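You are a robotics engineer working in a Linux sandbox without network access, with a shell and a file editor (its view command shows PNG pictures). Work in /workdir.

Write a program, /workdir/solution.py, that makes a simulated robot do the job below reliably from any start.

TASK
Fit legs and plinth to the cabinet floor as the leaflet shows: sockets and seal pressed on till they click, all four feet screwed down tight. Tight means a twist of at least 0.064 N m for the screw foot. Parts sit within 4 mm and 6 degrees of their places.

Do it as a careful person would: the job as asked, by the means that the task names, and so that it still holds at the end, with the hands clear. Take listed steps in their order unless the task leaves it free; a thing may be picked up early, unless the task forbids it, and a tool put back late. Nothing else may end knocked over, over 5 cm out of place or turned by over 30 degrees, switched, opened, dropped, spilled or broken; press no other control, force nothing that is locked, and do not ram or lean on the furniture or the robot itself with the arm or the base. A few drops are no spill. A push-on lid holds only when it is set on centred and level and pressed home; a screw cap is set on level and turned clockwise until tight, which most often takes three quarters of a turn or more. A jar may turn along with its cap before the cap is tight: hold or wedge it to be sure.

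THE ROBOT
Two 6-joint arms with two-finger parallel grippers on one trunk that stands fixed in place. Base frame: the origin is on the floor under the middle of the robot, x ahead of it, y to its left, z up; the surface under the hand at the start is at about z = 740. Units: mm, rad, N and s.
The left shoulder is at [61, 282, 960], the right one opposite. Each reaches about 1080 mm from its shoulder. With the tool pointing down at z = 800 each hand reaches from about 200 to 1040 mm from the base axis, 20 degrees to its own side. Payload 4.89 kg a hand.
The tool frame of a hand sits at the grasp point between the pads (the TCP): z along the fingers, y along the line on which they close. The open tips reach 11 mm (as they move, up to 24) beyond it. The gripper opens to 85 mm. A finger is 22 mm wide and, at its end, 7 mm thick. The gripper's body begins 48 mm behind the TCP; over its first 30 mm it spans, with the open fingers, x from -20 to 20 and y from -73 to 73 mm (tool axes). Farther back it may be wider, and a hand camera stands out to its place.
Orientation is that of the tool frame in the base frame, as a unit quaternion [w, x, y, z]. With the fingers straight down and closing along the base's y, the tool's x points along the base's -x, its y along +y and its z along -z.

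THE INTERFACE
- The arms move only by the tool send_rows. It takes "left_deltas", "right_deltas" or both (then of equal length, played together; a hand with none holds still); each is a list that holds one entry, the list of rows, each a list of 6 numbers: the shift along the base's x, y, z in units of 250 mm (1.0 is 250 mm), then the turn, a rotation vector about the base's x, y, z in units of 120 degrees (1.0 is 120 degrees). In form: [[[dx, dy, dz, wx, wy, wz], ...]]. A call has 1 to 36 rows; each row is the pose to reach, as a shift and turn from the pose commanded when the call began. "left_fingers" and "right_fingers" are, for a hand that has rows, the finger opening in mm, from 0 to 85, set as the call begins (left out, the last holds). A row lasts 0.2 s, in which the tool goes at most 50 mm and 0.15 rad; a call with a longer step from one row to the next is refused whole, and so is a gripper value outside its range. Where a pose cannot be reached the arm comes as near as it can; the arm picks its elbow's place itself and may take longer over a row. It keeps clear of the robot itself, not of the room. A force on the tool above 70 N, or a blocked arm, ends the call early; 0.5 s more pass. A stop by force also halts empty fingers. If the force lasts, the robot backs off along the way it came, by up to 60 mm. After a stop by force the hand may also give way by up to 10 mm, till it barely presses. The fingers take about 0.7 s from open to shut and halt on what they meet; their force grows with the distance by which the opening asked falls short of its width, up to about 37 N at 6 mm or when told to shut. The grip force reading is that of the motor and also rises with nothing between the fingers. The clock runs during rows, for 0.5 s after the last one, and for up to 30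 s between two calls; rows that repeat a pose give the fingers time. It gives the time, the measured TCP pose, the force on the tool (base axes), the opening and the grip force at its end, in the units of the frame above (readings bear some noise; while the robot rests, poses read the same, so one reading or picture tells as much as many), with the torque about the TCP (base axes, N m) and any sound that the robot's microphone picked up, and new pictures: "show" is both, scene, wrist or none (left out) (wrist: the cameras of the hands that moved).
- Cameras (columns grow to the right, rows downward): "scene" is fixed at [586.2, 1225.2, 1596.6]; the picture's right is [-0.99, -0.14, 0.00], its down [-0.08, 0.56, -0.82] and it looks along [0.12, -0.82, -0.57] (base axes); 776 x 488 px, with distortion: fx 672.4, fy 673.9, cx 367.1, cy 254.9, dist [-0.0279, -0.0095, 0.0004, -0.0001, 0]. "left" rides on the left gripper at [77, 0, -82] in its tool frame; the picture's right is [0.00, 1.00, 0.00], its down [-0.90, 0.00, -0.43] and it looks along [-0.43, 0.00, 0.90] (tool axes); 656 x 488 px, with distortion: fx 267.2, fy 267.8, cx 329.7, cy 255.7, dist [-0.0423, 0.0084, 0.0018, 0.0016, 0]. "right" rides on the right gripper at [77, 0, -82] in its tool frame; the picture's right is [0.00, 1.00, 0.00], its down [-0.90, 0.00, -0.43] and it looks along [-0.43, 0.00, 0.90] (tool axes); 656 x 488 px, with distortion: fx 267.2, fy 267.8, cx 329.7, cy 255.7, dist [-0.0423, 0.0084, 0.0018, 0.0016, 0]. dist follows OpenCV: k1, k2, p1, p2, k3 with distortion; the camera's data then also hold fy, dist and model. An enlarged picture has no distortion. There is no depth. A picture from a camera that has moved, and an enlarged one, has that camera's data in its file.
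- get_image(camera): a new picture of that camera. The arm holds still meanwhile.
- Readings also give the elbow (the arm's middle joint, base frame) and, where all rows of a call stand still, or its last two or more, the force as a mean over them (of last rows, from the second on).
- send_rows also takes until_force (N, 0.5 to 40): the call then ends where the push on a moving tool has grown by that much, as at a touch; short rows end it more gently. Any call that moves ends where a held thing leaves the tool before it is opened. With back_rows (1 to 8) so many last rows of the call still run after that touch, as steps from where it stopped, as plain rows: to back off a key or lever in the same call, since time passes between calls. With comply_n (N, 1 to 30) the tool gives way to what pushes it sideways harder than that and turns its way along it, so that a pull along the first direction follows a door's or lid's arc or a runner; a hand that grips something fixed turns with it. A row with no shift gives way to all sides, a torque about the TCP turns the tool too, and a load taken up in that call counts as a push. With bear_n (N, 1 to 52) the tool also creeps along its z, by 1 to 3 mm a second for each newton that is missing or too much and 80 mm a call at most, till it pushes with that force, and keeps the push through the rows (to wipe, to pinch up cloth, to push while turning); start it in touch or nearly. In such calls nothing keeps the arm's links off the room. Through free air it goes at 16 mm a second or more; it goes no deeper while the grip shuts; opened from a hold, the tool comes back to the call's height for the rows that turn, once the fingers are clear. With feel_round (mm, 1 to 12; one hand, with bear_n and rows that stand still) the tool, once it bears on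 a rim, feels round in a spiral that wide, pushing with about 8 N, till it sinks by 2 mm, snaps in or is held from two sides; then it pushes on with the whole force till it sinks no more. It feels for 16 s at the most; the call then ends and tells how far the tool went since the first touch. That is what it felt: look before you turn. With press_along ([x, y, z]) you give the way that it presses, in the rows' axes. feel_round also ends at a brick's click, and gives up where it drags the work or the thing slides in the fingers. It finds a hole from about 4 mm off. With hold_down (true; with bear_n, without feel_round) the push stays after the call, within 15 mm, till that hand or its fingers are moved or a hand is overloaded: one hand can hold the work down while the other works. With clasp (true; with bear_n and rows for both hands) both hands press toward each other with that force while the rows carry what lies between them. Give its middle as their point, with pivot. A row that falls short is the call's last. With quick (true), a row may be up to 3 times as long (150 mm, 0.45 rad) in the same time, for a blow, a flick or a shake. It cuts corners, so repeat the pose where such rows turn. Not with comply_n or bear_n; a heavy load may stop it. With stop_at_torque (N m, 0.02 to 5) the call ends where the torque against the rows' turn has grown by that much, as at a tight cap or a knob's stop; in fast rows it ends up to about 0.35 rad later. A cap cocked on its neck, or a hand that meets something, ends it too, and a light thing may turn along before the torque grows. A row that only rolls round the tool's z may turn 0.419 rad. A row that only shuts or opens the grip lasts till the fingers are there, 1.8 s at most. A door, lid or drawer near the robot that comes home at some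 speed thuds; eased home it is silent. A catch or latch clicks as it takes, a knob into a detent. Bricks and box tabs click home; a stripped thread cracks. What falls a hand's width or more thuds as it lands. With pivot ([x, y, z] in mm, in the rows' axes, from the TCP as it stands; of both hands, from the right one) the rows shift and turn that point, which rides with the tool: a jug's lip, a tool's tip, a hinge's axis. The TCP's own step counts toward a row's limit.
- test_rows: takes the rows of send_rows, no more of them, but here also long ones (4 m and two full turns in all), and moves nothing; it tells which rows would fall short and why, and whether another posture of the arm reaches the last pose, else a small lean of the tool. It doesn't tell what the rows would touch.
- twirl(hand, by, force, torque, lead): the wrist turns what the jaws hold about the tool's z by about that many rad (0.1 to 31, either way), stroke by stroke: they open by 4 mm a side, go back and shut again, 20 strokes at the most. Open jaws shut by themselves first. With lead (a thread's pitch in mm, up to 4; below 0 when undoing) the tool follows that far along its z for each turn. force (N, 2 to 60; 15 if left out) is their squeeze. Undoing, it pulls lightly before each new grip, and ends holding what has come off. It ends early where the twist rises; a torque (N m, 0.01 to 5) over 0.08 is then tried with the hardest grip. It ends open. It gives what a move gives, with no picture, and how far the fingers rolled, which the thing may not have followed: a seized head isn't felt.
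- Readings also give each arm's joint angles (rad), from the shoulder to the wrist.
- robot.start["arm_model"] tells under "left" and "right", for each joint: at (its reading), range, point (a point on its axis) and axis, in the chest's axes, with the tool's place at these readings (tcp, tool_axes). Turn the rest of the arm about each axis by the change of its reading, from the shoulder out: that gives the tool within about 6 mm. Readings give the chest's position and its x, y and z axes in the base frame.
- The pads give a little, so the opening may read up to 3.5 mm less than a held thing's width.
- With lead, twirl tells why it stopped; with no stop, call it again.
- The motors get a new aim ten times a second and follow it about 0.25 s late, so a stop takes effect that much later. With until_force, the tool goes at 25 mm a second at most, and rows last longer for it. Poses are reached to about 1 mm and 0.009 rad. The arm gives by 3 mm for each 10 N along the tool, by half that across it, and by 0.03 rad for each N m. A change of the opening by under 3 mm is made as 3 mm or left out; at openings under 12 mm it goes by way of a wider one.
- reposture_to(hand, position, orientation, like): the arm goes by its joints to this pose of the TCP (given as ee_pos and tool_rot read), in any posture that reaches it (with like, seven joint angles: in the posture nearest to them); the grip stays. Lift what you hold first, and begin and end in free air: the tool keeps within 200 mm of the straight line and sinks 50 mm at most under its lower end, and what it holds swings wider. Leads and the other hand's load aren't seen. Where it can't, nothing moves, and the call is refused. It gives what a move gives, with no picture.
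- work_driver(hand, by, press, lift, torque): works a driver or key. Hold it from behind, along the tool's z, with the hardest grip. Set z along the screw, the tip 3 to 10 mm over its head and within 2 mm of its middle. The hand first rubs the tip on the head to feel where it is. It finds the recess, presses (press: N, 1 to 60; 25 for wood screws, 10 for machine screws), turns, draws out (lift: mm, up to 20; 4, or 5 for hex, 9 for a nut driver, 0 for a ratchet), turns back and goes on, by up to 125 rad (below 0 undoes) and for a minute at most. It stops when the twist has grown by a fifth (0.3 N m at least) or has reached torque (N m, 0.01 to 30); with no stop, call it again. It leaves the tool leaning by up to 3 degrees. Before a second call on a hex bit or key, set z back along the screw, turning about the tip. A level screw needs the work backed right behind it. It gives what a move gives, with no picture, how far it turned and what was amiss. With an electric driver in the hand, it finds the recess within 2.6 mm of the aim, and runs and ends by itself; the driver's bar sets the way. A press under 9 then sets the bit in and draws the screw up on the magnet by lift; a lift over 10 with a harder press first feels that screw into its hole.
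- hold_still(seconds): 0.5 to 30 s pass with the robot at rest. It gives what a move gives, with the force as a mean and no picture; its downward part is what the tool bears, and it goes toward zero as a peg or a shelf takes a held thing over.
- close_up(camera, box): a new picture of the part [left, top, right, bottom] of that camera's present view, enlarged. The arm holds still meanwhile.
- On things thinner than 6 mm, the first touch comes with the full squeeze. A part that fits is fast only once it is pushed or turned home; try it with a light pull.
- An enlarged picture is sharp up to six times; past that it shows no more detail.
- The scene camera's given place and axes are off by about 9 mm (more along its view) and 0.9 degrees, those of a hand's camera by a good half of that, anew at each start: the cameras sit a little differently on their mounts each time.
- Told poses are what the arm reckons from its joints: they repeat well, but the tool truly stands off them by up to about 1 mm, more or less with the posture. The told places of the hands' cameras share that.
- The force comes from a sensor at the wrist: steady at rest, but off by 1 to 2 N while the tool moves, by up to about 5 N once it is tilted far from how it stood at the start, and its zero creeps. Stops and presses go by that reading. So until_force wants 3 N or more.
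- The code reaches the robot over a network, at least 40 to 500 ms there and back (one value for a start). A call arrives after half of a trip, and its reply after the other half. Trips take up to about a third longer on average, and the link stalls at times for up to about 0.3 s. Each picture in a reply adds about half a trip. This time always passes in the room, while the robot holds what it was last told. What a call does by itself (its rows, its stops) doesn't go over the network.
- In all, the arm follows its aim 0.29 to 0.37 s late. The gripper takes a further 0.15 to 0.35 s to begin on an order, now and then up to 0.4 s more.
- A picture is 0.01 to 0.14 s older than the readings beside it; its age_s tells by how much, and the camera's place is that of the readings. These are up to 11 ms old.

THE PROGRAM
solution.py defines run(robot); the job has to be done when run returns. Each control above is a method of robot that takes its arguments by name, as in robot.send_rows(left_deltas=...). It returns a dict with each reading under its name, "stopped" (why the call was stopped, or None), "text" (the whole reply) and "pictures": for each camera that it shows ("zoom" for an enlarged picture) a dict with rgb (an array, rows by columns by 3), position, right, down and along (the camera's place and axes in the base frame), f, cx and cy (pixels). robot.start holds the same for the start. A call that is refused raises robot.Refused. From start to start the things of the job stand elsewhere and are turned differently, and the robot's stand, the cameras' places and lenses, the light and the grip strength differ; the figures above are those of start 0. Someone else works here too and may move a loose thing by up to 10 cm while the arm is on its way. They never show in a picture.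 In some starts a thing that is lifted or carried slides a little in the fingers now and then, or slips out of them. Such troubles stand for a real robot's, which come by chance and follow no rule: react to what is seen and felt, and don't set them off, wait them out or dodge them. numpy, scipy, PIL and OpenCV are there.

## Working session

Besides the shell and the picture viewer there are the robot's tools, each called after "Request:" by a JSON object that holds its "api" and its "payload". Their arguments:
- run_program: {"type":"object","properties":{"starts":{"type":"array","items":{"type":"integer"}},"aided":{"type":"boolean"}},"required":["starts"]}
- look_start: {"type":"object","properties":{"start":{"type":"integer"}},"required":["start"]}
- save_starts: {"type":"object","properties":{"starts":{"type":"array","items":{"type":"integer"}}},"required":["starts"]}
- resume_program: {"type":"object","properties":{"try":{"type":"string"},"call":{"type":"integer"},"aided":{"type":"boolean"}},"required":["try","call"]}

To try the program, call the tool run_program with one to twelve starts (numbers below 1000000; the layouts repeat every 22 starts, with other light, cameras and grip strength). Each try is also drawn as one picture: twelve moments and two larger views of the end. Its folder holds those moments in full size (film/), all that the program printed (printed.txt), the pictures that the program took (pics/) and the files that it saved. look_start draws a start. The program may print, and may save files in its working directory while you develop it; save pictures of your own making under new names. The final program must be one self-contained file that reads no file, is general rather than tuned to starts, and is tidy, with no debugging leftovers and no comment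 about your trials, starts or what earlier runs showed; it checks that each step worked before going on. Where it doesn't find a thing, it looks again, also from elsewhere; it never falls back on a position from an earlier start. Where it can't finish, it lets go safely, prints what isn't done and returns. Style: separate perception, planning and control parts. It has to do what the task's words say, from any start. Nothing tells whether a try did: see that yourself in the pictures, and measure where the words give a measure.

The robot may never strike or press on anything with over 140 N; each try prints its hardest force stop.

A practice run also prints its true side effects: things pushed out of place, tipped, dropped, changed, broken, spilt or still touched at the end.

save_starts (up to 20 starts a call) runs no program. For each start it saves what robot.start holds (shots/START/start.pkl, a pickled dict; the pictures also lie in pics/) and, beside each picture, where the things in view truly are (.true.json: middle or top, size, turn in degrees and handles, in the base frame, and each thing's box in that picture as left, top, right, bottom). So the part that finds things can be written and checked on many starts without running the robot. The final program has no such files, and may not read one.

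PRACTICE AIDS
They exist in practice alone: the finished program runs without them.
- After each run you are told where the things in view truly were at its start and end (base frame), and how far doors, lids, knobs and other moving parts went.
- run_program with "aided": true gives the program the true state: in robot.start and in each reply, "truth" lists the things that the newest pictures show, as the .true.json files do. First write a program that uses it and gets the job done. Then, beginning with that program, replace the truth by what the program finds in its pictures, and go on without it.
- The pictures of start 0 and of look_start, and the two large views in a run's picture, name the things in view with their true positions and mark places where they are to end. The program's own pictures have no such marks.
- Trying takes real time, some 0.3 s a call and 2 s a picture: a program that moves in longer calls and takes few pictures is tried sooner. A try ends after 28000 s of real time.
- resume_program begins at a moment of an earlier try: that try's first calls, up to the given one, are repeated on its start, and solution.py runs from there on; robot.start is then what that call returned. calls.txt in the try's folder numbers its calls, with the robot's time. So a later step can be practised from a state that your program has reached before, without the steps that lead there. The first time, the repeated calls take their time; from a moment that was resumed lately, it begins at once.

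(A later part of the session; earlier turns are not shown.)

```bash
cd /workdir && wc -l src/*.py && cat src/a_geometry.py
```

```text
  492 src/a_geometry.py
  557 src/b_perception.py
  320 src/c_planning.py
  143 src/d_control.py
  306 src/e_job.py
 1818 total
"""Fit the legs and the plinth to a cabinet floor, in the order of the leaflet.

The file has five parts: geometry (shapes of the kit and of the robot), perception (finding
things in pictures), planning (grasps, regrasps and paths), control (moving the arms) and the
job itself. Lengths are in mm, and a pose is a 4 x 4 matrix.
"""
import functools
import heapq
import itertools
from dataclasses import dataclass

import cv2
import numpy as np
from scipy import ndimage, optimize
from scipy.spatial.transform import Rotation

# ======================================================================================
# Geometry
# ======================================================================================

inv = np.linalg.inv
norm = np.linalg.norm
UP = np.array([0.0, 0.0, 1.0])


def shift(x=0.0, y=0.0, z=0.0):
    pose = np.eye(4)
    pose[:3, 3] = x, y, z
    return pose


def spin(rotvec):
    pose = np.eye(4)
    pose[:3, :3] = Rotation.from_rotvec(rotvec).as_matrix()
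    return pose


def turn(axis, degrees):
    return spin(np.radians(degrees) * np.eye(3)["xyz".index(axis)])


def apply(pose, points):
    """Points (M, 3) carried by one pose, or by each of a stack of poses."""
    return points @ np.swapaxes(pose[..., :3, :3], -1, -2) + pose[..., None, :3, 3]


def nudge(pose, twist, about):
    """The pose shifted by twist[:3] and turned by twist[3:] about a point."""
    return shift(*(about + twist[:3])) @ spin(twist[3:]) @ shift(*-about) @ pose


def turn_between(a, b):
    """Rotation vector, in base axes, that takes the axes of pose a to those of pose b."""
    return Rotation.from_matrix(b[:3, :3] @ a[:3, :3].T).as_rotvec()


def blend(a, b, share):
    pose = spin(share * turn_between(a, b)) @ a
    pose[:3, 3] = a[:3, 3] + share * (b[:3, 3] - a[:3, 3])
    return pose


def heading(pose):
    return np.degrees(np.arctan2(pose[1, 0], pose[0, 0]))


def lean(pose):
    return np.degrees(np.arccos(np.clip(pose[..., 2, 2], -1, 1)))


def grid(*axes):
    return np.stack(np.meshgrid(*axes, indexing="ij"), -1).reshape(-1, len(axes))


def spaced(low, high, step):
    return np.linspace(low, high, int(np.ceil(abs(high - low) / step)) + 1)


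def circle(radius, step):
    angles = spaced(0, 2 * np.pi, min(step / radius, 0.8))[:-1]
    return np.c_[np.cos(angles), np.sin(angles), np.zeros(len(angles))]


class Solids:
    """A set of boxes and round rods, each with a frame of its own."""

    def __init__(self, frames=(), halves=(), rounds=()):
        self.frames = np.reshape(frames, (-1, 4, 4)).astype(float)
        self.halves = np.reshape(halves, (-1, 3)).astype(float)
        self.rounds = np.array(rounds, bool)

    def __add__(self, other):
        return Solids(np.concatenate([self.frames, other.frames]),
                      np.concatenate([self.halves, other.halves]),
                      np.concatenate([self.rounds, other.rounds]))

    def __iter__(self):
        return zip(self.frames, self.halves, self.rounds)

    def moved(self, pose):
        return Solids(pose @ self.frames, self.halves, self.rounds)

    def grown(self, by):
        return Solids(self.frames, self.halves + by, self.rounds)

    def local(self, points):
        return (points - self.frames[:, None, :3, 3]) @ self.frames[:, :3, :3]

    def distances(self, points):
        """Signed distance of each point (columns) from each solid (rows)."""
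        p = np.abs(self.local(points))
        p[self.rounds, :, 0] = np.hypot(p[self.rounds, :, 0], p[self.rounds, :, 1])
        p[self.rounds, :, 1] = -1e6
        p -= self.halves[:, None]
        return norm(np.maximum(p, 0), axis=2) + np.minimum(p.max(2), 0)

    def distance(self, points):
        return self.distances(points).min(0, initial=1e3)

    def near(self, point, reach):
        keep = self.distances(point[None])[:, 0] < reach
        return Solids(self.frames[keep], self.halves[keep], self.rounds[keep])

    def hide(self, points, eye):
        """Which of the points these solids hide from the eye."""
        start = self.local(points)
        way = self.local(eye[None]) - start
        way[np.abs(way) < 1e-9] = 1e-9
        a, b = (-self.halves[:, None] - start) / way, (self.halves[:, None] - start) / way
        enter, leave = np.minimum(a, b), np.maximum(a, b)
        s, w = start[self.rounds, :, :2], way[self.rounds, :, :2]
        square = (w * w).sum(2)
        middle = -(s * w).sum(2) / square
        chord = middle ** 2 - ((s * s).sum(2) - self.halves[self.rounds, :1] ** 2) / square
        chord = np.sign(chord) * np.sqrt(np.abs(chord))
        enter[self.rounds, :, :2] = (middle - chord)[..., None]
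        leave[self.rounds, :, :2] = (middle + chord)[..., None]
        return (np.maximum(enter.max(2), 0) < np.minimum(leave.min(2), 1)).any(0)

    def corners(self):
        """For each solid, points whose convex hull it is."""
        for frame, half, is_round in self:
            if is_round:
                ring = circle(1, 0.4)
                unit = np.r_[ring + UP, ring - UP]
            else:
                unit = grid((-1, 1), (-1, 1), (-1, 1))
            yield apply(frame, unit * half)

    def skin(self, step):
        """Points spread over the outer surface."""
        found = []
        for frame, half, is_round in self:
            if is_round:
                ring = circle(half[0], step) * half[0]
                points = np.concatenate([ring + UP * z for z in spaced(-half[2], half[2], step)]
                                        + [np.array([UP, -UP]) * half[2]])
            else:
                points = grid(*(spaced(-h, h, step) for h in half))
                points = points[(np.abs(points) > half - 1e-6).any(1)]
            found.append(apply(frame, points))
        points = np.concatenate(found)
        return points[self.distance(points) > -0.5]


def box(x0, x1, y0, y1, z0, z1):
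    low, high = np.array([x0, y0, z0]), np.array([x1, y1, z1])
    return Solids(shift(*(low + high) / 2), np.abs(high - low) / 2, [False])


def rod(radius, z0, z1, x=0.0, y=0.0):
    return Solids(shift(x, y, (z0 + z1) / 2), [radius, radius, (z1 - z0) / 2], [True])


def rod_between(a, b, radius):
    way = (b - a) / norm(b - a)
    frame = shift(*a)
    frame[:3, :3] = Rotation.align_vectors(way, UP)[0].as_matrix()
    return rod(radius, 0, norm(b - a)).moved(frame)


def joined(solids):
    return sum(solids, Solids())


def line_edge(a, b, step=3.0):
    """Edge samples are rows of a point and the direction of the edge there."""
    a, b = np.array(a, float), np.array(b, float)
    count = max(2, int(norm(b - a) / step))
    points = a + np.outer((np.arange(count) + 1) / (count + 1), b - a)
    return np.c_[points, np.tile((b - a) / norm(b - a), (count, 1))]


def round_edge(radius, z, x=0.0, y=0.0, step=3.0):
    ring = circle(radius, step)
    return np.c_[ring * radius + (x, y, z), np.cross(UP, ring)]


def square_edge(x0, x1, y0, y1, z, step=3.0):
    ends = [(x0, y0, z), (x1, y0, z), (x1, y1, z), (x0, y1, z)]
    return np.concatenate([line_edge(ends[i - 1], ends[i], step) for i in range(4)])


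def box_edges(x0, x1, y0, y1, z0, z1, step=3.0):
    posts = [line_edge((x, y, z0), (x, y, z1), step) for x in (x0, x1) for y in (y0, y1)]
    return np.concatenate(posts + [square_edge(x0, x1, y0, y1, z, step) for z in (z0, z1)])


class Shape:
    """What a kind of thing looks like and what room it takes, in its own frame."""

    def __init__(self, name, tone, solids, edges, barrels=(), folds=1, bore=None, lookalikes=()):
        self.name, self.tone, self.solids = name, tone, solids
        self.edges = np.concatenate(edges)
        self.barrels = barrels        # (x, y, radius, z0, z1) of round walls seen in outline
        self.folds = folds            # turns about z that look the same; 0 if it is round
        self.bore = bore or Solids()  # room inside the solids that is in fact empty
        corners = np.concatenate(list(solids.corners()))
        self.middle = (corners.min(0) + corners.max(0)) / 2
        self.radius = norm(corners - self.middle, axis=1).max()
        self.skin = solids.skin(max(7.0, self.radius / 12))
        self.round = folds not in (1, 2)
        self.lookalikes = [shift(*self.middle) @ twist @ shift(*-self.middle)
                           for twist in lookalikes]

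    def centre(self, pose):
        return apply(pose, self.middle[None])[..., 0, :]

    def differs(self, a, b):
        """How far two poses lie apart, in mm and degrees; the roll of a round thing is ignored."""
        if self.round:
            angle = lean(inv(a) @ b)
        else:
            angle = min(np.degrees(norm(turn_between(a @ twin, b))) for twin in self.twins())
        return norm(self.centre(a) - self.centre(b)), angle

    def twins(self):
        """The turns of the frame that leave the thing as it is."""
        count = self.folds or 12
        return np.array([turn("z", 360 * i / count) for i in range(count)])

    def outline(self, eye):
        """All edge samples for an eye at this place, hidden ones included."""
        found = [self.edges]
        for x, y, radius, z0, z1 in self.barrels:
            away = np.hypot(eye[0] - x, eye[1] - y)
            if away > 1.2 * radius:
                toward, spread = np.arctan2(eye[1] - y, eye[0] - x), np.arccos(radius / away)
                for angle in (toward - spread, toward + spread):
                    at = x + radius * np.cos(angle), y + radius * np.sin(angle)
                    found.append(line_edge((*at, z0), (*at, z1), 2.0))
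        return np.concatenate(found)


# The origin of a part is on its axis at its lower face, and z points up as the part is fitted.
SOCKET = Shape(
    "leg socket", "grey",
    box(-33, 33, -25, 25, 0, 5) + rod(22, 5, 29) + rod(21, 29, 30)
    + rod(4.7, -10, 0, x=-20) + rod(4.7, -10, 0, x=20),
    [box_edges(-32.7, 32.7, -24.7, 24.7, 0.3, 4.7), round_edge(21, 30),
     square_edge(-11.35, 11.35, -11.35, 11.35, 30, 1.5)],
    barrels=[(0, 0, 22, 5, 29)], folds=2,
    lookalikes=[turn("z", roll) for roll in range(30, 180, 30)])
TUBE = Shape(
    "leg tube", "grey", box(-11, 11, -11, 11, 0, 24) + rod(16, 24, 98) + rod(14, 98, 100),
    [box_edges(-10.8, 10.8, -10.8, 10.8, 0.2, 24, 1.5), round_edge(16, 24), round_edge(14, 100)],
    barrels=[(0, 0, 16, 24, 78), (0, 0, 15.7, 78, 98)], folds=4,
    lookalikes=[turn("y", end) @ turn("z", roll) for end in (0, 180) for roll in range(0, 90, 18)]
    + [shift(z=-20), shift(z=20)])
CLIP = Shape(
    "plinth clip", "red",
    rod(21, 0, 14) + box(20, 47, -6.5, 6.5, 0, 8) + rod(4, 8, 19, x=40) + rod(1.5, 19, 24, x=40),
    [round_edge(radius, z) for radius in (16.5, 21) for z in (0, 14)]
    + [round_edge(1.5, 24, x=40), box_edges(20, 46.8, -6.3, 6.3, 0.2, 7.8, 2.0)],
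    barrels=[(0, 0, 21, 0, 14), (40, 0, 4, 8, 19)], bore=rod(16.5, -20, 34),
    lookalikes=[shift(z=-10) @ turn("x", 180)])
FOOT = Shape(
    "screw foot", "grey", rod(20, 0, 24) + rod(26.8, 24, 34),
    [round_edge(20, 0), round_edge(26.8, 24), round_edge(26.8, 34)],
    barrels=[(0, 0, 20, 0, 24), (0, 0, 26.8, 24, 34)], folds=0, lookalikes=[turn("x", 180)])
BOARD = Shape(
    "plinth board", "blue",
    box(-150, 150, -8, 8, 0, 115)
    + joined(box(x - 13.5, x + 13.5, 8, 36, 40, 45) + box(x - 13.5, x + 13.5, 8, 11, 45, 64)
             for x in (-100, 100)),
    [box_edges(-149.8, 149.8, -7.8, 7.8, 0.2, 114.8, 6.0)]
    + [edge for x in (-100, 100)
       for edge in (box_edges(x - 13.5, x + 13.5, 11, 36, 40, 45, 2.0),
                    square_edge(x - 6.75, x + 6.75, 21.25, 30.75, 45, 1.5),
                    box_edges(x - 13.5, x + 13.5, 8, 11, 45, 64))],
    lookalikes=[shift(y=-28) @ turn("z", 180), turn("y", 180), shift(y=-28) @ turn("x", 180)])
SEAL = Shape(
    "plinth seal", "white",
    box(-150, 150, -11.5, 11.5, 11, 14)
    + joined(box(-150, 150, 8.5 * side, 11.5 * side, 0, 11) for side in (-1, 1)),
    [square_edge(-149.8, 149.8, -11.3, 11.3, 13.8, 4.0)]
    + [line_edge((-150, y, 0), (150, y, 0), 4.0) for y in (-11.3, -8.6, 8.6, 11.3)]
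    + [line_edge((x, y, 0), (x, y, 11), 2.0)
       for x in (-150, 150) for y in (-11.3, -8.6, 8.6, 11.3)],
    folds=2, lookalikes=[turn("x", roll) for roll in (90, 180, 270)])

# The floor's origin is the middle of its upper face, with x toward the yellow stripe.
LEGS = [(x, y) for x in (45, -85) for y in (-100, 100)]
HOLES = np.array([(x, y + side, 0.0) for x, y in LEGS for side in (-20, 20)])
STRIPE = (103.5, 118.5)
FLOOR = Shape(
    "cabinet floor", "white", box(-130, 130, -150, 150, -18, 0),
    [square_edge(-130, 130, -150, 150, 0, 10.0)]
    + [line_edge((x, -150, 0), (x, 150, 0), 12.0) for x in STRIPE]
    + [round_edge(5, 0, x, y) for x, y, _ in HOLES])
LEAFLET = Shape(
    "leaflet", "white", box(0, 297, -210, 210, -130, 0).moved(turn("y", -60)),
    [np.c_[apply(turn("y", -60), e[:, :3]), apply(turn("y", -60), e[:, 3:])]
     for e in [square_edge(0, 297, -210, 210, 0, 10.0)]])

# What stands fixed around the floor, in the floor's frame.
BENCH_Z, TRAY_Z = -30.0, -18.0
BENCH = box(-205, 495, -600, 600, -90, BENCH_Z)
TRAY = box(-165, 165, -445, 445, BENCH_Z, TRAY_Z)
FIXTURES = (
    joined(box(x - 4, x + 4, y - 28, y + 28, TRAY_Z, -6)
           for x in (-141, -109, -56, -24) for y in (300, 400))
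    + joined(box(30, 150, *span, TRAY_Z, 5) for span in ((289, 303), (327, 383), (407, 421)))
    + joined(box(*span, 289, 421, TRAY_Z, 5) for span in ((30, 42), (66, 114), (138, 150)))
    + joined(box(x * 100, x * 141, y * 151, y * 161, TRAY_Z, -7)
             + box(x * 131, x * 141, y * 118, y * 161, TRAY_Z, -7)
             for x in (-1, 1) for y in (-1, 1))
    + joined(box(x - 10, x + 10, y - 5, y + 5, TRAY_Z, 12)
             for x in (-125, 125) for y in (-432, -404))
    + joined(box(x - 10, x + 10, -361, -349, TRAY_Z, 0) for x in (-100, 100)))

# Where each part belongs, in the floor's frame.
SEATS = {
    SOCKET: [shift(x, y, 0) @ turn("z", 90) for x, y in LEGS],
    TUBE: [shift(x, y, 8) for x, y in LEGS],
    CLIP: [shift(x, y, 30) for x, y in LEGS[:2]],
    FOOT: [shift(x, y, 86) for x, y in LEGS],
    BOARD: [shift(111, 0, 0) @ turn("z", 90)],
    SEAL: [shift(111, 0, 104) @ turn("z", 90)],
}


@dataclass
class Joint:
    """How a kind of part goes onto its host."""
    host: Shape
    entry: float    # height over its seat at which it meets the host
    marks: float    # how far around that place the host's edges serve as marks
    push: float     # N
    slant: float    # degrees of slant of the hand that begin to matter
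    releases: list  # where it may be let go, relative to its seat, each with a cost
    snaps: bool = False


def rocked(degrees, y, z):
    return shift(0, y, z) @ turn("x", degrees) @ shift(0, -y, -z)


JOINTS = {
    SOCKET: Joint(FLOOR, 10, 30, 49, 20, [(shift(), 0)], snaps=True),
    TUBE: Joint(SOCKET, 22, 25, 10, 35, [(shift(), 0)]),
    CLIP: Joint(TUBE, 78, 22, 8, 30, [(shift(z=z), z / 7) for z in (0, 7, 14)]),
    FOOT: Joint(TUBE, 22, 22, 6, 25, [(shift(z=9), 0)]),
    BOARD: Joint(FLOOR, 14, 170, 8, 50, [(shift(), 0), (rocked(-4, 26, 42), 3)]),
    SEAL: Joint(BOARD, 11, 152, 49, 40, [(shift(), 0)], snaps=True),
}

FINGERS_DOWN = turn("y", 180)
WIDE_OPEN = 85.0


def finger_reach(gap):
    """How far the finger tips reach beyond the TCP; the linkage swings them out as they shut."""
    return 24 - 57.15 * (0.995 - np.sqrt(1 - (gap / 114.3 - 0.1) ** 2))


def slanted_link(y0, z0, y1, z1, half_width, half_thickness):
    length = np.hypot(y1 - y0, z1 - z0)
    link = box(-half_width, half_width, -half_thickness, half_thickness, -5, length + 5)
    return link.moved(shift(0, y0, z0) @ spin([np.arctan2(y0 - y1, z1 - z0), 0, 0]))


@functools.lru_cache(maxsize=None)
def finger_solids(gap):
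    """Both fingers with their links, in the tool's frame."""
    tip, pad = finger_reach(gap), gap / 2
    elbow = np.interp(gap, (16, 50, 85), (58, 66, 64)), np.interp(gap, (16, 85), (-68, -86))
    finger = (box(-11, 11, pad, pad + 7, tip - 38, tip)
              + box(-11, 11, pad + 7, pad + 13, tip - 42, tip - 6)
              + box(-14, 14, pad + 2, pad + 33, tip - 57, tip - 40)
              + slanted_link(13, -77, pad + 8, tip - 45, 20, 6)
              + slanted_link(*elbow, pad + 27, tip - 52, 12, 7))
    return finger + finger.moved(turn("z", 180))


PALM = box(-20, 20, -42, 42, -103, -62) + box(-20, 20, -20, 20, -62, -46)
HAND_BODY = (rod(39, -195, -103) + box(-56, -30, -16, 16, -120, -82)
             + box(-14, 14, -14, 14, -28, 0).moved(shift(77, 0, -82) @ turn("y", -25.5))
             + box(38, 75, -8, 8, -127, -100))


@functools.lru_cache(maxsize=None)
def hand_solids(gap):
    return finger_solids(gap) + PALM + HAND_BODY


@functools.lru_cache(maxsize=None)
def hand_skin(gap):
    """Points on the hand, close together at the finger tips."""
    fingers = finger_solids(gap)
    fine = fingers.skin(7.5)
    coarse = (fingers + PALM + HAND_BODY).skin(20.0)
    return np.r_[fine[fine[:, 2] > finger_reach(gap) - 24], coarse]


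class Kinematics:
    """Closed-form kinematics of one arm, with the elbow up and the wrist as at the start."""

    FREE = [0, 1, 3, 4, 5, 6]

    def __init__(self, start, side):
        model = start["arm_model"][side]
        points = np.array(model["point"])[self.FREE]
        axes = np.array(model["axis"])[self.FREE]
        self.sign = 1.0 if side == "left" else -1.0
        self.base = points[0] + start["chest position"]
        self.limits = np.array(model["range"])[self.FREE]
        across = axes[1] / norm(axes[1])
        steps = np.diff(points, axis=0)
        self.upper, self.fore = norm(np.cross(steps[1:3], across), axis=1)
        self.offset = (points[4] - points[0]) @ across
        self.link = abs(steps[4] @ axes[4])
        self.tool = abs((np.array(model["tcp"]) - points[4]) @ axes[5])

    def solve(self, poses):
        """Joint angles for a stack of poses, and the room (mm) that is left to the arm's reach.

        The room is negative where a pose is out of reach or beyond a joint's range.
        """
        wrist = poses[..., :3, 3] - self.tool * poses[..., :3, 2] - self.base
        radius = np.maximum(np.hypot(wrist[..., 0], wrist[..., 1]), abs(self.offset) + 1)
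        head = np.arctan2(wrist[..., 1], wrist[..., 0]) - np.arcsin(self.offset / radius)
        cos, sin = np.cos(head)[..., None], np.sin(head)[..., None]
        ahead = cos * poses[..., 0, :3] + sin * poses[..., 1, :3]
        aside = cos * poses[..., 1, :3] - sin * poses[..., 0, :3]
        axes = np.stack([ahead, aside, poses[..., 2, :3]], -2)
        x, z = axes[..., 0], axes[..., 2]
        bend = np.arccos(np.clip(-self.sign * z[..., 1], -1, 1))
        pitch = np.arctan2(-z[..., 0], -z[..., 2])
        back = np.stack([-np.cos(pitch), 0 * pitch, np.sin(pitch)], -1)
        roll = np.arctan2((x * np.cross(z, back)).sum(-1), (x * back).sum(-1))
        out = np.sqrt(radius ** 2 - self.offset ** 2) + self.link * back[..., 0]
        high = wrist[..., 2] + self.link * back[..., 2]
        span = np.hypot(out, high)
        elbow = np.arccos(np.clip((span ** 2 - self.upper ** 2 - self.fore ** 2)
                                  / (2 * self.upper * self.fore), -1, 1))
        shoulder = np.arctan2(out, high) - np.arctan2(self.fore * np.sin(elbow),
                                                      self.upper + self.fore * np.cos(elbow))
        joints = np.stack([-self.sign * head, shoulder, elbow, shoulder + elbow - pitch, bend,
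                           -self.sign * roll], -1)
        spare = np.minimum(joints - self.limits[:, 0], self.limits[:, 1] - joints)
        allowed = ((np.delete(spare, 2, -1).min(-1) > 0.1) & (np.sin(bend) > 0.3)
                   & (joints[..., 3] > 0.45) & (elbow < 2.5))
        return joints, np.where(allowed, self.upper + self.fore - 0.3 - span, -1e3)

    def chain(self, joints):
        """The tool's pose, and the corners of the arm from the shoulder to the wrist."""
        q = joints
        frame = shift(*self.base) @ spin([0, 0, -self.sign * q[0]])
        frame = frame @ spin([0, q[1], 0])
        corners = [(frame @ (0, self.offset, 0, 1))[:3]]
        frame = frame @ shift(z=self.upper)
        corners += [(frame @ (0, self.offset, 0, 1))[:3], frame[:3, 3]]
        frame = frame @ spin([0, q[2], 0]) @ shift(z=self.fore)
        corners.append(frame[:3, 3])
        frame = frame @ shift(y=self.offset) @ spin([0, -q[3], 0])
        corners.append(frame[:3, 3])
        frame = frame @ shift(x=self.link) @ spin([self.sign * (q[4] - np.pi / 2), 0, 0])
        corners.append(frame[:3, 3])
        tool = frame @ FINGERS_DOWN @ spin([0, 0, -self.sign * q[5]]) @ shift(z=self.tool)
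        corners.append((tool @ (0, 0, -195, 1))[:3])
        return tool, np.array(corners)

    def balls(self, joints):
        """Centres and radii of balls that hold the arm, the hand apart."""
        _, corners = self.chain(joints)
        centres, radii = [], []
        for a, b, count, radius in zip(corners, corners[1:], (6, 3, 8, 3, 3, 2),
                                       (70, 70, 58, 56, 56, 56)):
            centres.append(np.linspace(a, b, count))
            radii += [radius] * count
        return np.concatenate(centres), np.array(radii, float)
```

```bash
cd /workdir && cat src/b_perception.py | head -520
```

```text
# ======================================================================================
# Perception
# ======================================================================================

def camera_pose(picture):
    pose = shift(*picture["position"])
    axes = np.array([picture["right"], picture["down"], picture["along"]]).T
    pose[:3, :3] = Rotation.from_matrix(axes).as_matrix()
    return pose


class View:
    """A picture freed of distortion, with its camera's place and what blocks its sight."""

    def __init__(self, picture, correction=np.eye(4), blockers=Solids()):
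        self.f, self.centre = picture["f"], np.array([picture["cx"], picture["cy"]])
        self.rgb = np.ascontiguousarray(picture["rgb"])
        self.size = np.array(self.rgb.shape[1::-1])
        self.told, self.blockers = camera_pose(picture), blockers
        self.pose = self.told @ correction
        if "dist" in picture:
            (cx, cy), f = self.centre, self.f
            given, wanted = (np.array([[f, 0, cx], [0, fy, cy], [0, 0, 1.0]])
                             for fy in (picture.get("fy", f), f))
            maps = cv2.initUndistortRectifyMap(given, np.array(picture["dist"], float), None,
                                               wanted, tuple(self.size), cv2.CV_32FC1)
            self.rgb = cv2.remap(self.rgb, *maps, cv2.INTER_CUBIC, borderMode=cv2.BORDER_REPLICATE)

    @property
    def eye(self):
        return self.pose[:3, 3]

    def correct(self, correction):
        self.pose = self.told @ correction
        self.__dict__.pop("blind", None)

    def project(self, points):
        """Pixel places and depths of points."""
        local = (points - self.eye) @ self.pose[:3, :3]
        depth = local[..., 2]
        return local[..., :2] * (self.f / np.maximum(depth, 2.0))[..., None] + self.centre, depth

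    def on_plane(self, pixels, plane):
        """Where the rays through pixels meet the xy plane of a pose, in that pose's frame."""
        camera = inv(plane) @ self.pose
        rays = np.c_[(pixels - self.centre) / self.f, np.ones(len(pixels))] @ camera[:3, :3].T
        return camera[:3, 3] - rays * (camera[2, 3] / rays[:, 2:])

    def frames(self, pixels, depth, margin=0.0):
        return ((pixels > margin) & (pixels < self.size - 1 - margin)).all(-1) & (depth > 20)

    def silhouette(self, solids):
        mask = np.zeros(self.rgb.shape[:2], np.uint8)
        for corners in solids.corners():
            pixels, depth = self.project(corners)
            if depth.min() > 0:
                outline = cv2.convexHull(np.rint(pixels.clip(-9e3, 9e3) * 8).astype(np.int32))
                cv2.fillConvexPoly(mask, outline, 1, shift=3)
        return mask > 0

    def blind(self):
        return self.silhouette(self.blockers.grown(1.5))

    def slopes(self):
        """The structure tensor of the picture, with colour counting more than brightness."""
        root = np.sqrt(self.rgb.astype(np.float32) + 4)
        mixed = cv2.GaussianBlur(2 * root - 1.2 * root.mean(2, keepdims=True), (0, 0), 0.7)
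        dx, dy = (cv2.Scharr(mixed, -1, *order, scale=1 / 32) for order in ((1, 0), (0, 1)))
        return np.dstack([(dx * dx - dy * dy).mean(2), 2 * (dx * dy).mean(2)])

    def edges_across(self, pixels, normals, reach):
        """Offsets (px) and strengths (0 to 1) of the best edges along each normal."""
        offsets = np.arange(-reach - 1, reach + 2)
        places = (pixels[:, None] + offsets[:, None] * normals[:, None]).astype(np.float32)
        tensor = cv2.remap(self.slopes, places, None, cv2.INTER_LINEAR)
        nx, ny = normals.T[..., None]
        slope = np.sqrt(np.maximum(tensor[..., 0] * (nx * nx - ny * ny)
                                   + tensor[..., 1] * 2 * nx * ny, 0))
        before, here, after = slope[:, :-2], slope[:, 1:-1], slope[:, 2:]
        peaks = np.where((here > before) & (here >= after), here, 0)
        fine = offsets[1:-1] + (before - after) / np.minimum(2 * (before + after - 2 * here), -1e-6)
        best = np.argsort(-peaks / (1 + np.abs(offsets[1:-1]) / reach), axis=1)[:, :4]
        fine, peaks = (np.take_along_axis(values, best, 1) for values in (fine, peaks))
        return np.where(peaks > 0, fine, 0), peaks ** 2 / (peaks ** 2 + 0.2 ** 2)

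    def read(self, image, points):
        """The values of a per-pixel image at points, and which of the points are in sight."""
        matrix = inv(self.pose)[:3].astype(np.float32)
        x, y, z = matrix[:, :3] @ points.T.astype(np.float32) + matrix[:, 3:]
        scale = np.float32(self.f) / np.maximum(z, 2)
        (cx, cy), (width, height) = (self.centre + 0.5).tolist(), self.size.tolist()
        column, row = (x * scale + cx).astype(np.int32), (y * scale + cy).astype(np.int32)
        sight = (column > 0) & (column < width) & (row > 0) & (row < height) & (z > 20)
        index = np.where(sight, row * width + column, 0)
        return image.reshape(-1, *image.shape[2:])[index], sight & ~self.blind.ravel()[index]


def find_floor(views, height):
    """The rough pose of the cabinet floor: a white panel with a yellow stripe along one side."""
    step = 5.0
    xs, ys = np.arange(350, 1250, step), np.arange(-700, 700, step)
    points = grid(xs, ys, [height])
    white, yellow, seen = np.zeros((3, len(points)), np.float32)
    for view in views:
        colour, sight = view.read(view.rgb, points)
        red, green, blue = colour.T + 1.0
        bright = green > 0.7 * np.percentile(green[sight], 98) if sight.any() else sight
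        white += sight * np.where(bright & (blue > 0.82 * red), 1.0, -1.0)
        yellow += sight & bright & (green > 0.8 * red) & (blue < 0.7 * green)
        seen += sight
    white, yellow = ((m / np.maximum(seen, 1)).reshape(len(xs), -1) for m in (white, yellow))
    span = np.arange(-225, 226, step)
    best = -np.inf, None
    for angle in range(0, 360, 5):
        x, y, _ = apply(turn("z", -angle), grid(span, span, [0.0])).T.reshape(3, len(span), -1)
        beyond = np.maximum(abs(x) - 130, abs(y) - 150)
        stripe = (beyond < 0) & (abs(x - np.mean(STRIPE)) < 12)
        panel, rim = (beyond < 0) & ~stripe, (beyond > 5) & (beyond < 30)
        score = (cv2.filter2D(white, -1, panel / panel.sum() - 0.5 * rim / rim.sum())
                 + cv2.filter2D(yellow, -1, stripe / stripe.sum()))
        i, j = np.unravel_index(score.argmax(), score.shape)
        if score[i, j] > best[0]:
            best = score[i, j], shift(xs[i], ys[j], height) @ turn("z", angle)
    return best[1] if best[0] > 0.8 else None


def dark_spots(view):
    """Centres of the small dark spots on bright ground in a picture."""
    grey = cv2.cvtColor(view.rgb, cv2.COLOR_RGB2GRAY).astype(np.float32) + 1
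    ground = cv2.morphologyEx(grey, cv2.MORPH_CLOSE,
                              cv2.getStructuringElement(cv2.MORPH_ELLIPSE, (25, 25)))
    shade = grey / ground
    _, _, stats, _ = cv2.connectedComponentsWithStats((shade < 0.7).astype(np.uint8))
    spots = []
    for x, y, width, height, area in stats[1:]:
        patch = np.s_[y - 2:y + height + 2, x - 2:x + width + 2]
        if (10 < area < 400 and area > 0.5 * width * height and min(x, y) >= 2
                and not view.blind[patch].any()):
            row, column = ndimage.center_of_mass(np.clip((0.92 - shade[patch]) / 0.4, 0, 1))
            spots.append((x - 2 + column, y - 2 + row))
    return np.reshape(spots, (-1, 2))


def match_holes(view, floor):
    """The floor's holes that a picture shows: their places on the floor and in the picture."""
    spots = dark_spots(view)
    places = view.on_plane(spots, floor)
    near = (np.abs(places[:, :2]) < (150, 190)).all(1)
    spots, places = spots[near], places[near]
    best = np.empty((0, 3)), np.empty((0, 2))
    for angle, place, hole in itertools.product((0, -7, 7, -14, 14), places, HOLES):
        if norm(place - hole) < 60:
            holes = apply(turn("z", angle), HOLES - hole) + place
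            gaps = norm(places[None] - holes[:, None], axis=2)
            found = gaps.min(1) < 13
            if found.sum() > max(len(best[0]), 4):
                best = HOLES[found], spots[gaps.argmin(1)[found]]
    return best


def calibrate(views, floor):
    """How a hand's camera truly sits and where the floor lies, from pictures of its holes."""
    matches = [(view, *match_holes(view, floor)) for view in views]
    matches = [match for match in matches if len(match[1])]
    if len(matches) < 3:
        return None

    def unpack(x):
        return (shift(*x[:3]) @ spin(x[3:6] / 1e3),
                floor @ shift(*x[6:9]) @ spin([0, 0, x[9] / 1e3]))

    def errors(x):
        correction, pose = unpack(x)
        found = [x[:6] / (50, 50, 50, 100, 100, 100)]
        for view, holes, spots in matches:
            view.pose = view.told @ correction
            found.append((view.project(apply(pose, holes))[0] - spots).ravel())
        return np.concatenate(found)

    rough = optimize.least_squares(errors, np.zeros(10), loss="soft_l1")
    fine = optimize.least_squares(errors, rough.x, loss="cauchy", f_scale=0.4)
    return unpack(fine.x) if np.median(np.abs(errors(fine.x))) < 0.5 else None


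@dataclass
class Fit:
    """A pose found in pictures; quality is the share of the expected edges that show there."""
    pose: np.ndarray
    quality: float
    samples: int

    @property
    def merit(self):
        """Grows with each edge sample that shows, and falls with each that does not."""
        return (self.quality - 0.25) * self.samples


def edge_evidence(shape, pose, view, others, reach):
    """For each edge sample in sight: its pixel shift per twist, and the edges found near it."""
    outline = shape.outline(apply(inv(pose), view.eye[None])[0])
    points, ways = apply(pose, outline[:, :3]), outline[:, 3:] @ pose[:3, :3].T
    pixels, depth = view.project(points)
    keep = view.frames(pixels, depth, 4)
    if keep.any():
        hiders = shape.solids.grown(-0.7).moved(pose) + view.blockers + others
        keep[keep] = ~hiders.hide(points[keep], view.eye)
    across = np.cross(points - view.eye, ways)
    keep &= norm(across, axis=1) > 0.25 * norm(points - view.eye, axis=1)
    if not keep.any():
        return None
    points, pixels, depth, across = points[keep], pixels[keep], depth[keep], across[keep]
    normals = (across @ view.pose[:3, :3])[:, :2]
    length = norm(normals, axis=1, keepdims=True)
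    gain = across / length * (view.f / depth[:, None])
    jacobian = np.c_[gain, np.cross(points - apply(pose, shape.middle[None]), gain)]
    span = max(3, int(reach * view.f / depth.mean() + 1))
    return jacobian, *view.edges_across(pixels, normals / length, span)


def fit_edges(shape, guess, views, others=Solids(), reaches=(5, 3, 1.5), slack=(10, 0.3)):
    """Draw a shape's edges onto those of the pictures.

    The reaches (mm) are how far each round searches. The slack is how far the guess may be off,
    in mm and rad, as one pair or for each of the six freedoms in the base axes.
    """
    stiffness = np.diag(1 / np.repeat(slack, 6 // len(slack)) ** 2)
    pose, moved = guess, np.zeros(6)
    for reach in reaches:
        found = [edge_evidence(shape, pose, view, others, reach) for view in views]
        found = [evidence for evidence in found if evidence]
        if not found:
            return Fit(guess, 0.0, 0)
        jacobian, offsets, strengths = map(np.concatenate, zip(*found))
        scale = norm(jacobian[:, :3], axis=1, keepdims=True)
        twist = np.zeros(6)
        for share in (0.6, 0.5, 0.4, 0.3, 0.25, 0.2, 0.2, 0.2):
            spread = np.maximum(share * reach * scale, 0.6)
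            errors = offsets - (jacobian @ twist)[:, None]
            belief = strengths * np.exp(-0.5 * (errors / spread) ** 2)
            weights = belief / (belief.sum(1, keepdims=True) + 0.25) / spread ** 2 / 8
            twist = np.linalg.solve((jacobian.T * weights.sum(1)) @ jacobian + stiffness,
                                    jacobian.T @ (weights * offsets).sum(1) - stiffness @ moved)
        moved += twist
        pose = nudge(pose, twist, apply(pose, shape.middle[None])[0])
    errors = (offsets - (jacobian @ twist)[:, None]) / np.maximum(0.6 * scale, 0.8)
    return Fit(pose, (strengths * np.exp(-0.5 * errors ** 2)).max(1).mean(), len(offsets))


def ramp(values, low, high):
    return np.clip((values - low) / (high - low), 0, 1)


def tray_colour(view, floor):
    """The logarithm of the wooden tray's colour in a picture, or None if too little shows."""
    places = grid(np.arange(-160, 161, 10), np.r_[-440:-170:10, 180:441:10], [TRAY_Z])
    colours, sight = view.read(view.rgb, apply(floor, places))
    colours = np.log(colours[sight] + 6.0)
    if len(colours) < 40:
        return None
    warmth = colours[:, 0] - colours[:, 2]
    return np.median(colours[warmth >= np.percentile(warmth, 25)], axis=0)


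def add_tones(view, tray):
    """Give a view maps of how surely each pixel shows wood, red, blue or white.

    Colours are taken relative to the tray's, which cancels the camera's cast and exposure.
    """
    colour = np.log(cv2.GaussianBlur(view.rgb.astype(np.float32), (0, 0), 0.7) + 6) - tray
    r, g, b = np.moveaxis(colour.astype(np.float32), 2, 0)
    red = ramp(r - 2 * g + b, 0.2, 0.45)
    wood = ramp(r - b, -0.37, -0.25) * (1 - red) * ramp(g, -1.3, -0.9)
    view.tones = {"red": red, "wood": wood, "blue": ramp(r - b, -0.52, -0.64),
                  "white": ramp(g, 0.5, 0.75) * (1 - wood), "pale": ramp(g, 0.1, 0.5) * (1 - wood)}


def find_leaflet(views, floor):
    """The pose of the leaflet, which leans on its stand beyond the floor's stripe."""
    slope = turn("y", -60)
    rim = square_edge(0, 297, -210, 210, 0, 45)
    inner, outer = (apply(slope, rim[:, :3] + by * np.cross(rim[:, 3:], UP)) for by in (-9, 9))
    best = floor @ shift(250, 0, BENCH_Z + 5)
    for moves in (grid(np.arange(-110, 111, 12), np.arange(-380, 381, 12), np.arange(-28, 29, 4)),
                  grid(np.arange(-12, 13, 3), np.arange(-12, 13, 3), np.arange(-4, 5, 1))):
        turns = {angle: turn("z", angle) for angle in set(moves[:, 2])}
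        poses = np.array([turns[angle] for angle in moves[:, 2]])
        poses[:, :2, 3] = moves[:, :2]
        poses = best @ poses
        total, count = np.zeros((2, len(poses)))
        for view in views:
            (a, sight_a), (b, sight_b) = (
                view.read(view.tones["pale"], apply(poses, ring).reshape(-1, 3))
                for ring in (inner, outer))
            total += ((a - b) * sight_a * sight_b).reshape(len(poses), -1).sum(1)
            count += (sight_a & sight_b).reshape(len(poses), -1).sum(1)
        best = poses[np.argmax(total / (count + 100))]
    fit = fit_edges(LEAFLET, best, views, reaches=(8, 4, 2), slack=(20, 20, 1, 0.01, 0.01, 0.1))
    return fit.pose if fit.quality > 0.3 else None


def emptiness(view, tone, floor, known):
    """Per pixel: how surely no thing of this tone lies along its ray, and how much that tells."""
    tones = view.tones
    panel = view.silhouette(FLOOR.solids.moved(floor))
    bare = np.maximum(tones["wood"], tones["white"] * panel)
    empty = {"grey": bare, "red": 1 - tones["red"], "white": 1 - tones["white"],
             "blue": np.maximum(bare, 0.6 * (1 - tones["blue"]))}[tone]
    coarse = grid(*(np.arange(0, size, 4) + 1.5 for size in view.size))
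    ground = view.on_plane(coarse, floor @ shift(z=BENCH_Z))
    ahead = view.project(apply(floor @ shift(z=BENCH_Z), ground))[1] > 0
    bench = ahead & (BENCH.distance(ground + UP * BENCH_Z) < 0.1)
    bench = cv2.resize(bench.reshape(-1, len(range(0, view.size[1], 4))).T.astype(np.uint8),
                       tuple(view.size), interpolation=cv2.INTER_NEAREST)
    telling = (bench > 0) & ~view.silhouette(known) | (tone in ("red", "blue"))
    return np.dstack([empty, np.maximum(empty, telling)])


class Hull:
    """The room that things of one tone may fill, carved out of a block by many pictures."""

    STEP = 4.0

    def __init__(self, tone, views, floor, region, known):
        low, high = region
        self.frame = floor @ shift(*low)
        axes = [np.arange(0, size, self.STEP, np.float32) for size in np.subtract(high, low)]
        points = apply(self.frame.astype(np.float32), grid(*axes))
        fill, cells = np.zeros(len(points), np.float32), np.arange(len(points))
        votes = np.zeros((len(points), 2), np.float32)
        for number, view in enumerate(views):
            vote, sight = view.read(emptiness(view, tone, floor, known), points)
            away = points - view.eye.astype(np.float32)
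            votes += vote * (sight * ramp(np.einsum("ij,ij->i", away, away), 64e4, 16e4))[:, None]
            if number % 2:
                left = np.flatnonzero(votes[:, 0] < 1.2 + 0.45 * votes[:, 1])
                points, cells, votes = points[left], cells[left], votes[left]
        share = ramp((votes[:, 0] + 0.8) / (votes[:, 1] + 1.4), 0.5, 0.22)
        solids = known + (BENCH + TRAY).moved(floor)
        for part in np.array_split(np.flatnonzero(share), len(share) // 50000 + 1):
            fill[cells[part]] = share[part] * (solids.distance(points[part]) > 1.5)
        self.fill = fill.reshape([len(axis) for axis in axes])

    def clear(self, solids):
        cells = np.argwhere(self.fill > 0)
        for part in np.array_split(cells, len(cells) // 50000 + 1):
            taken = solids.distance(apply(self.frame, part * self.STEP)) < 3
            self.fill[tuple(part[taken].T)] = 0

    def proposals(self, shape, places, each):
        """For each of the most likely places, poses in which a shape fills the hull well."""
        if shape.radius > 100:
            return self.long_proposals(shape)
        turns, inside, shell = template(shape)
        margin = int(shape.radius / self.STEP) + 6
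        fill = np.pad(np.uint8(self.fill * 255), margin)
        strides, flat = np.array(fill.strides, np.int32), fill.ravel()
        inside, shell = (np.rint(p / self.STEP).astype(np.int32) @ strides for p in (inside, shell))

        def scores(cell, which=slice(None)):
            index = np.int32((cell + margin) @ strides)
            return flat[index + inside[which]].mean(1) - 0.7 * flat[index + shell[which]].mean(1)

        thick = ndimage.uniform_filter(self.fill, 5 if shape.tone == "grey" else 7)[::2, ::2, ::2]
        cells = 2 * np.argwhere(thick > (0.5 if shape.tone == "grey" else 0.07))
        rough = np.array([scores(cell, slice(None, None, 1 + len(turns) // 300)).max()
                          for cell in cells])
        found = []
        while len(cells) and len(found) < places and rough.max() > 30:
            around = cells[rough.argmax()] + grid(*[(-1, 0, 1)] * 3)
            fine = np.array([scores(cell) for cell in around])
            poses = []
            for k in np.argsort(-fine.max(0) - 20 * turns[:, 2, 2] ** 9)[:25 * each]:
                pose = self.frame @ shift(*around[fine[:, k].argmax()] * self.STEP) @ turns[k]
                if len(poses) < each and all(shape.differs(pose, old)[1] > 28 for old in poses):
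                    poses.append(pose)
            found.append(poses)
            far = norm(cells - around[13], axis=1) * self.STEP > 24
            cells, rough = cells[far], rough[far]
        return found

    def long_proposals(self, shape):
        """Poses that lay a long shape along the main axes of each large lump of the hull."""
        labels, count = ndimage.label(self.fill > 0.5, np.ones((3, 3, 3)))
        sizes = np.bincount(labels.ravel())[1:]
        poses = []
        for label in 1 + np.argsort(-sizes)[:3]:
            points = apply(self.frame, np.argwhere(labels == label) * self.STEP)
            if len(points) < 150:
                break
            _, axes = np.linalg.eigh(np.cov(points.T))
            frame = np.eye(4)
            level = np.cross(UP, axes[:, 2]) / norm(np.cross(UP, axes[:, 2]))
            frame[:3, :3] = np.array([axes[:, 2], level, np.cross(axes[:, 2], level)]).T
            local = points @ frame[:3, :3]
            frame[:3, 3] = frame[:3, :3] @ np.percentile(local, (2, 98), axis=0).mean(0)
            poses.append([frame @ shift(y=aside) @ turn("x", roll) @ shift(z=-shape.middle[2])
                          for roll in (0, 90) for aside in (0, -13, 13, -26, 26)])
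        return poses


@functools.lru_cache(maxsize=None)
def template(shape):
    """Turns of a shape about its centre, with points inside it and just around it for each."""
    step = 12 if shape is TUBE else 18
    rolls = [0] if shape.round else np.arange(0, 360 / shape.folds, step)
    turns = np.array([
        turn("z", bearing) @ turn("y", tilt) @ turn("z", roll - bearing)
        for tilt in np.linspace(0, 180, 2 * round(90 / step) + 1)
        for bearing in np.linspace(0, 360, max(1, round(360 * np.sin(np.radians(tilt)) / step)),
                                   endpoint=False)
        for roll in rolls])
    points = shape.middle + np.random.default_rng(0).uniform(-1, 1, (20000, 3)) * shape.radius
    depth = np.maximum(shape.solids.distance(points), -shape.bore.distance(points))
    turns = turns @ shift(*-points[depth < 0].mean(0))
    ways = np.array([(turn("z", 137.5 * i) @ turn("y", rise))[:3, 0]
                     for i, rise in enumerate(np.linspace(-35, 25, 70))])
    corners = apply(turns, np.concatenate(list(shape.solids.corners())))
    rim = np.take_along_axis(corners, (corners @ ways.T).argmax(1)[..., None], 1)
    return turns, apply(turns, points[(depth < -1) & (depth > -7)][:70]), rim + 4 * ways


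def best_views(views, point, count=8):
    """The views that show a point largest."""
    seeing = [view for view in views if view.read(view.blind, point[None])[1][0]]
    return sorted(seeing, key=lambda view: norm(view.eye - point) / view.f)[:count]


def best_fit(shape, guesses, views, others):
    """The best fit from rough guesses, and from the turned poses that it is easily taken for."""
    middle = shape.centre(guesses[0])
    views, others = best_views(views, middle), others.near(middle, shape.radius + 60)
    best = max((fit_edges(shape, guess, views, others, (11, 7, 4, 2.5, 1.5)) for guess in guesses),
               key=lambda fit: fit.merit)
    rivals = [fit_edges(shape, best.pose @ twist, views, others, (6, 3, 1.5))
              for twist in shape.lookalikes if best.quality > 0.24]
    return max([best] + rivals, key=lambda fit: fit.quality * fit.samples ** 0.15)


def find_things(wanted, views, floor, region, known):
    """Find things in a region of the floor's frame; wanted is a list of their shapes.

    Clear cases are taken first, and what is left is searched for with more and more care.
    """
    wanted, found = list(wanted), []
    fixed = (BENCH + TRAY + FIXTURES + FLOOR.solids).grown(-1).moved(floor)
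    panel = box(-142, 142, -162, 162, -18, 12).moved(floor)
    for tone in ("blue", "white", "red", "grey"):
        hull = None
        for each, least in ((1, 0.5), (4, 0.45), (12, 0.36)):
            shapes = [shape for shape in dict.fromkeys(wanted) if shape.tone == tone]
            if not shapes:
                break
            hull = hull or Hull(tone, views, floor, region,
                                known + panel if tone == "white" else known)
            fits = [(shape, best_fit(shape, guesses, views, known + fixed)) for shape in shapes
                    for guesses in hull.proposals(shape, wanted.count(shape) + 2 + each // 2, each)]
            for shape, fit in sorted(fits, key=lambda pair: -pair[1].merit):
                skin = apply(fit.pose, shape.skin)
                clash = (known.distance(skin) < 0) | (fixed.distance(skin) < -3)
                rests = (known + fixed).distance(skin).min() < 6
                if shape in wanted and fit.quality > least and clash.mean() < 0.06 and rests:
                    wanted.remove(shape)
                    found.append(Thing(shape, fit.pose))
                    log('  found', shape.name, shape.centre(fit.pose).round(1), f'lean {lean(fit.pose):.0f} q {fit.quality:.2f}')  # DEV
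                    known += shape.solids.moved(fit.pose)
                    hull.clear(shape.solids.moved(fit.pose))
    return found


@dataclass(eq=False)
class Thing:
    """A part of the kit; seat is the number of the seat that it has been fitted to."""
    shape: Shape
    pose: np.ndarray
    seat: int = None

    @property
    def centre(self):
        return self.shape.centre(self.pose)

    @property
    def solids(self):
        return self.shape.solids.moved(self.pose)


class Scene:
    """Where things are believed to be."""

    REGION = (-215, -600, -30), (330, 600, 130)

    def __init__(self, floor):
        self.floor = Thing(FLOOR, floor)
        self.leaflet = None
        self.things = []

    def loose(self, shape=None):
        return [thing for thing in self.things
                if thing.seat is None and shape in (None, thing.shape)]

    def fitted(self, shape, seat):
        if shape is FLOOR:
            return self.floor
        return next((thing for thing in self.things
                     if thing.shape is shape and thing.seat == seat), None)

    def missing(self):
        """The shapes of the parts whose place is not known."""
        return [shape for shape, seats in SEATS.items()
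                for _ in seats[sum(thing.shape is shape for thing in self.things):]]

    def seat(self, shape, number):
        return self.floor.pose @ SEATS[shape][number]

    def furniture(self):
        solids = (BENCH + TRAY + FIXTURES + FLOOR.solids).moved(self.floor.pose)
        return solids + self.leaflet.solids if self.leaflet else solids
```

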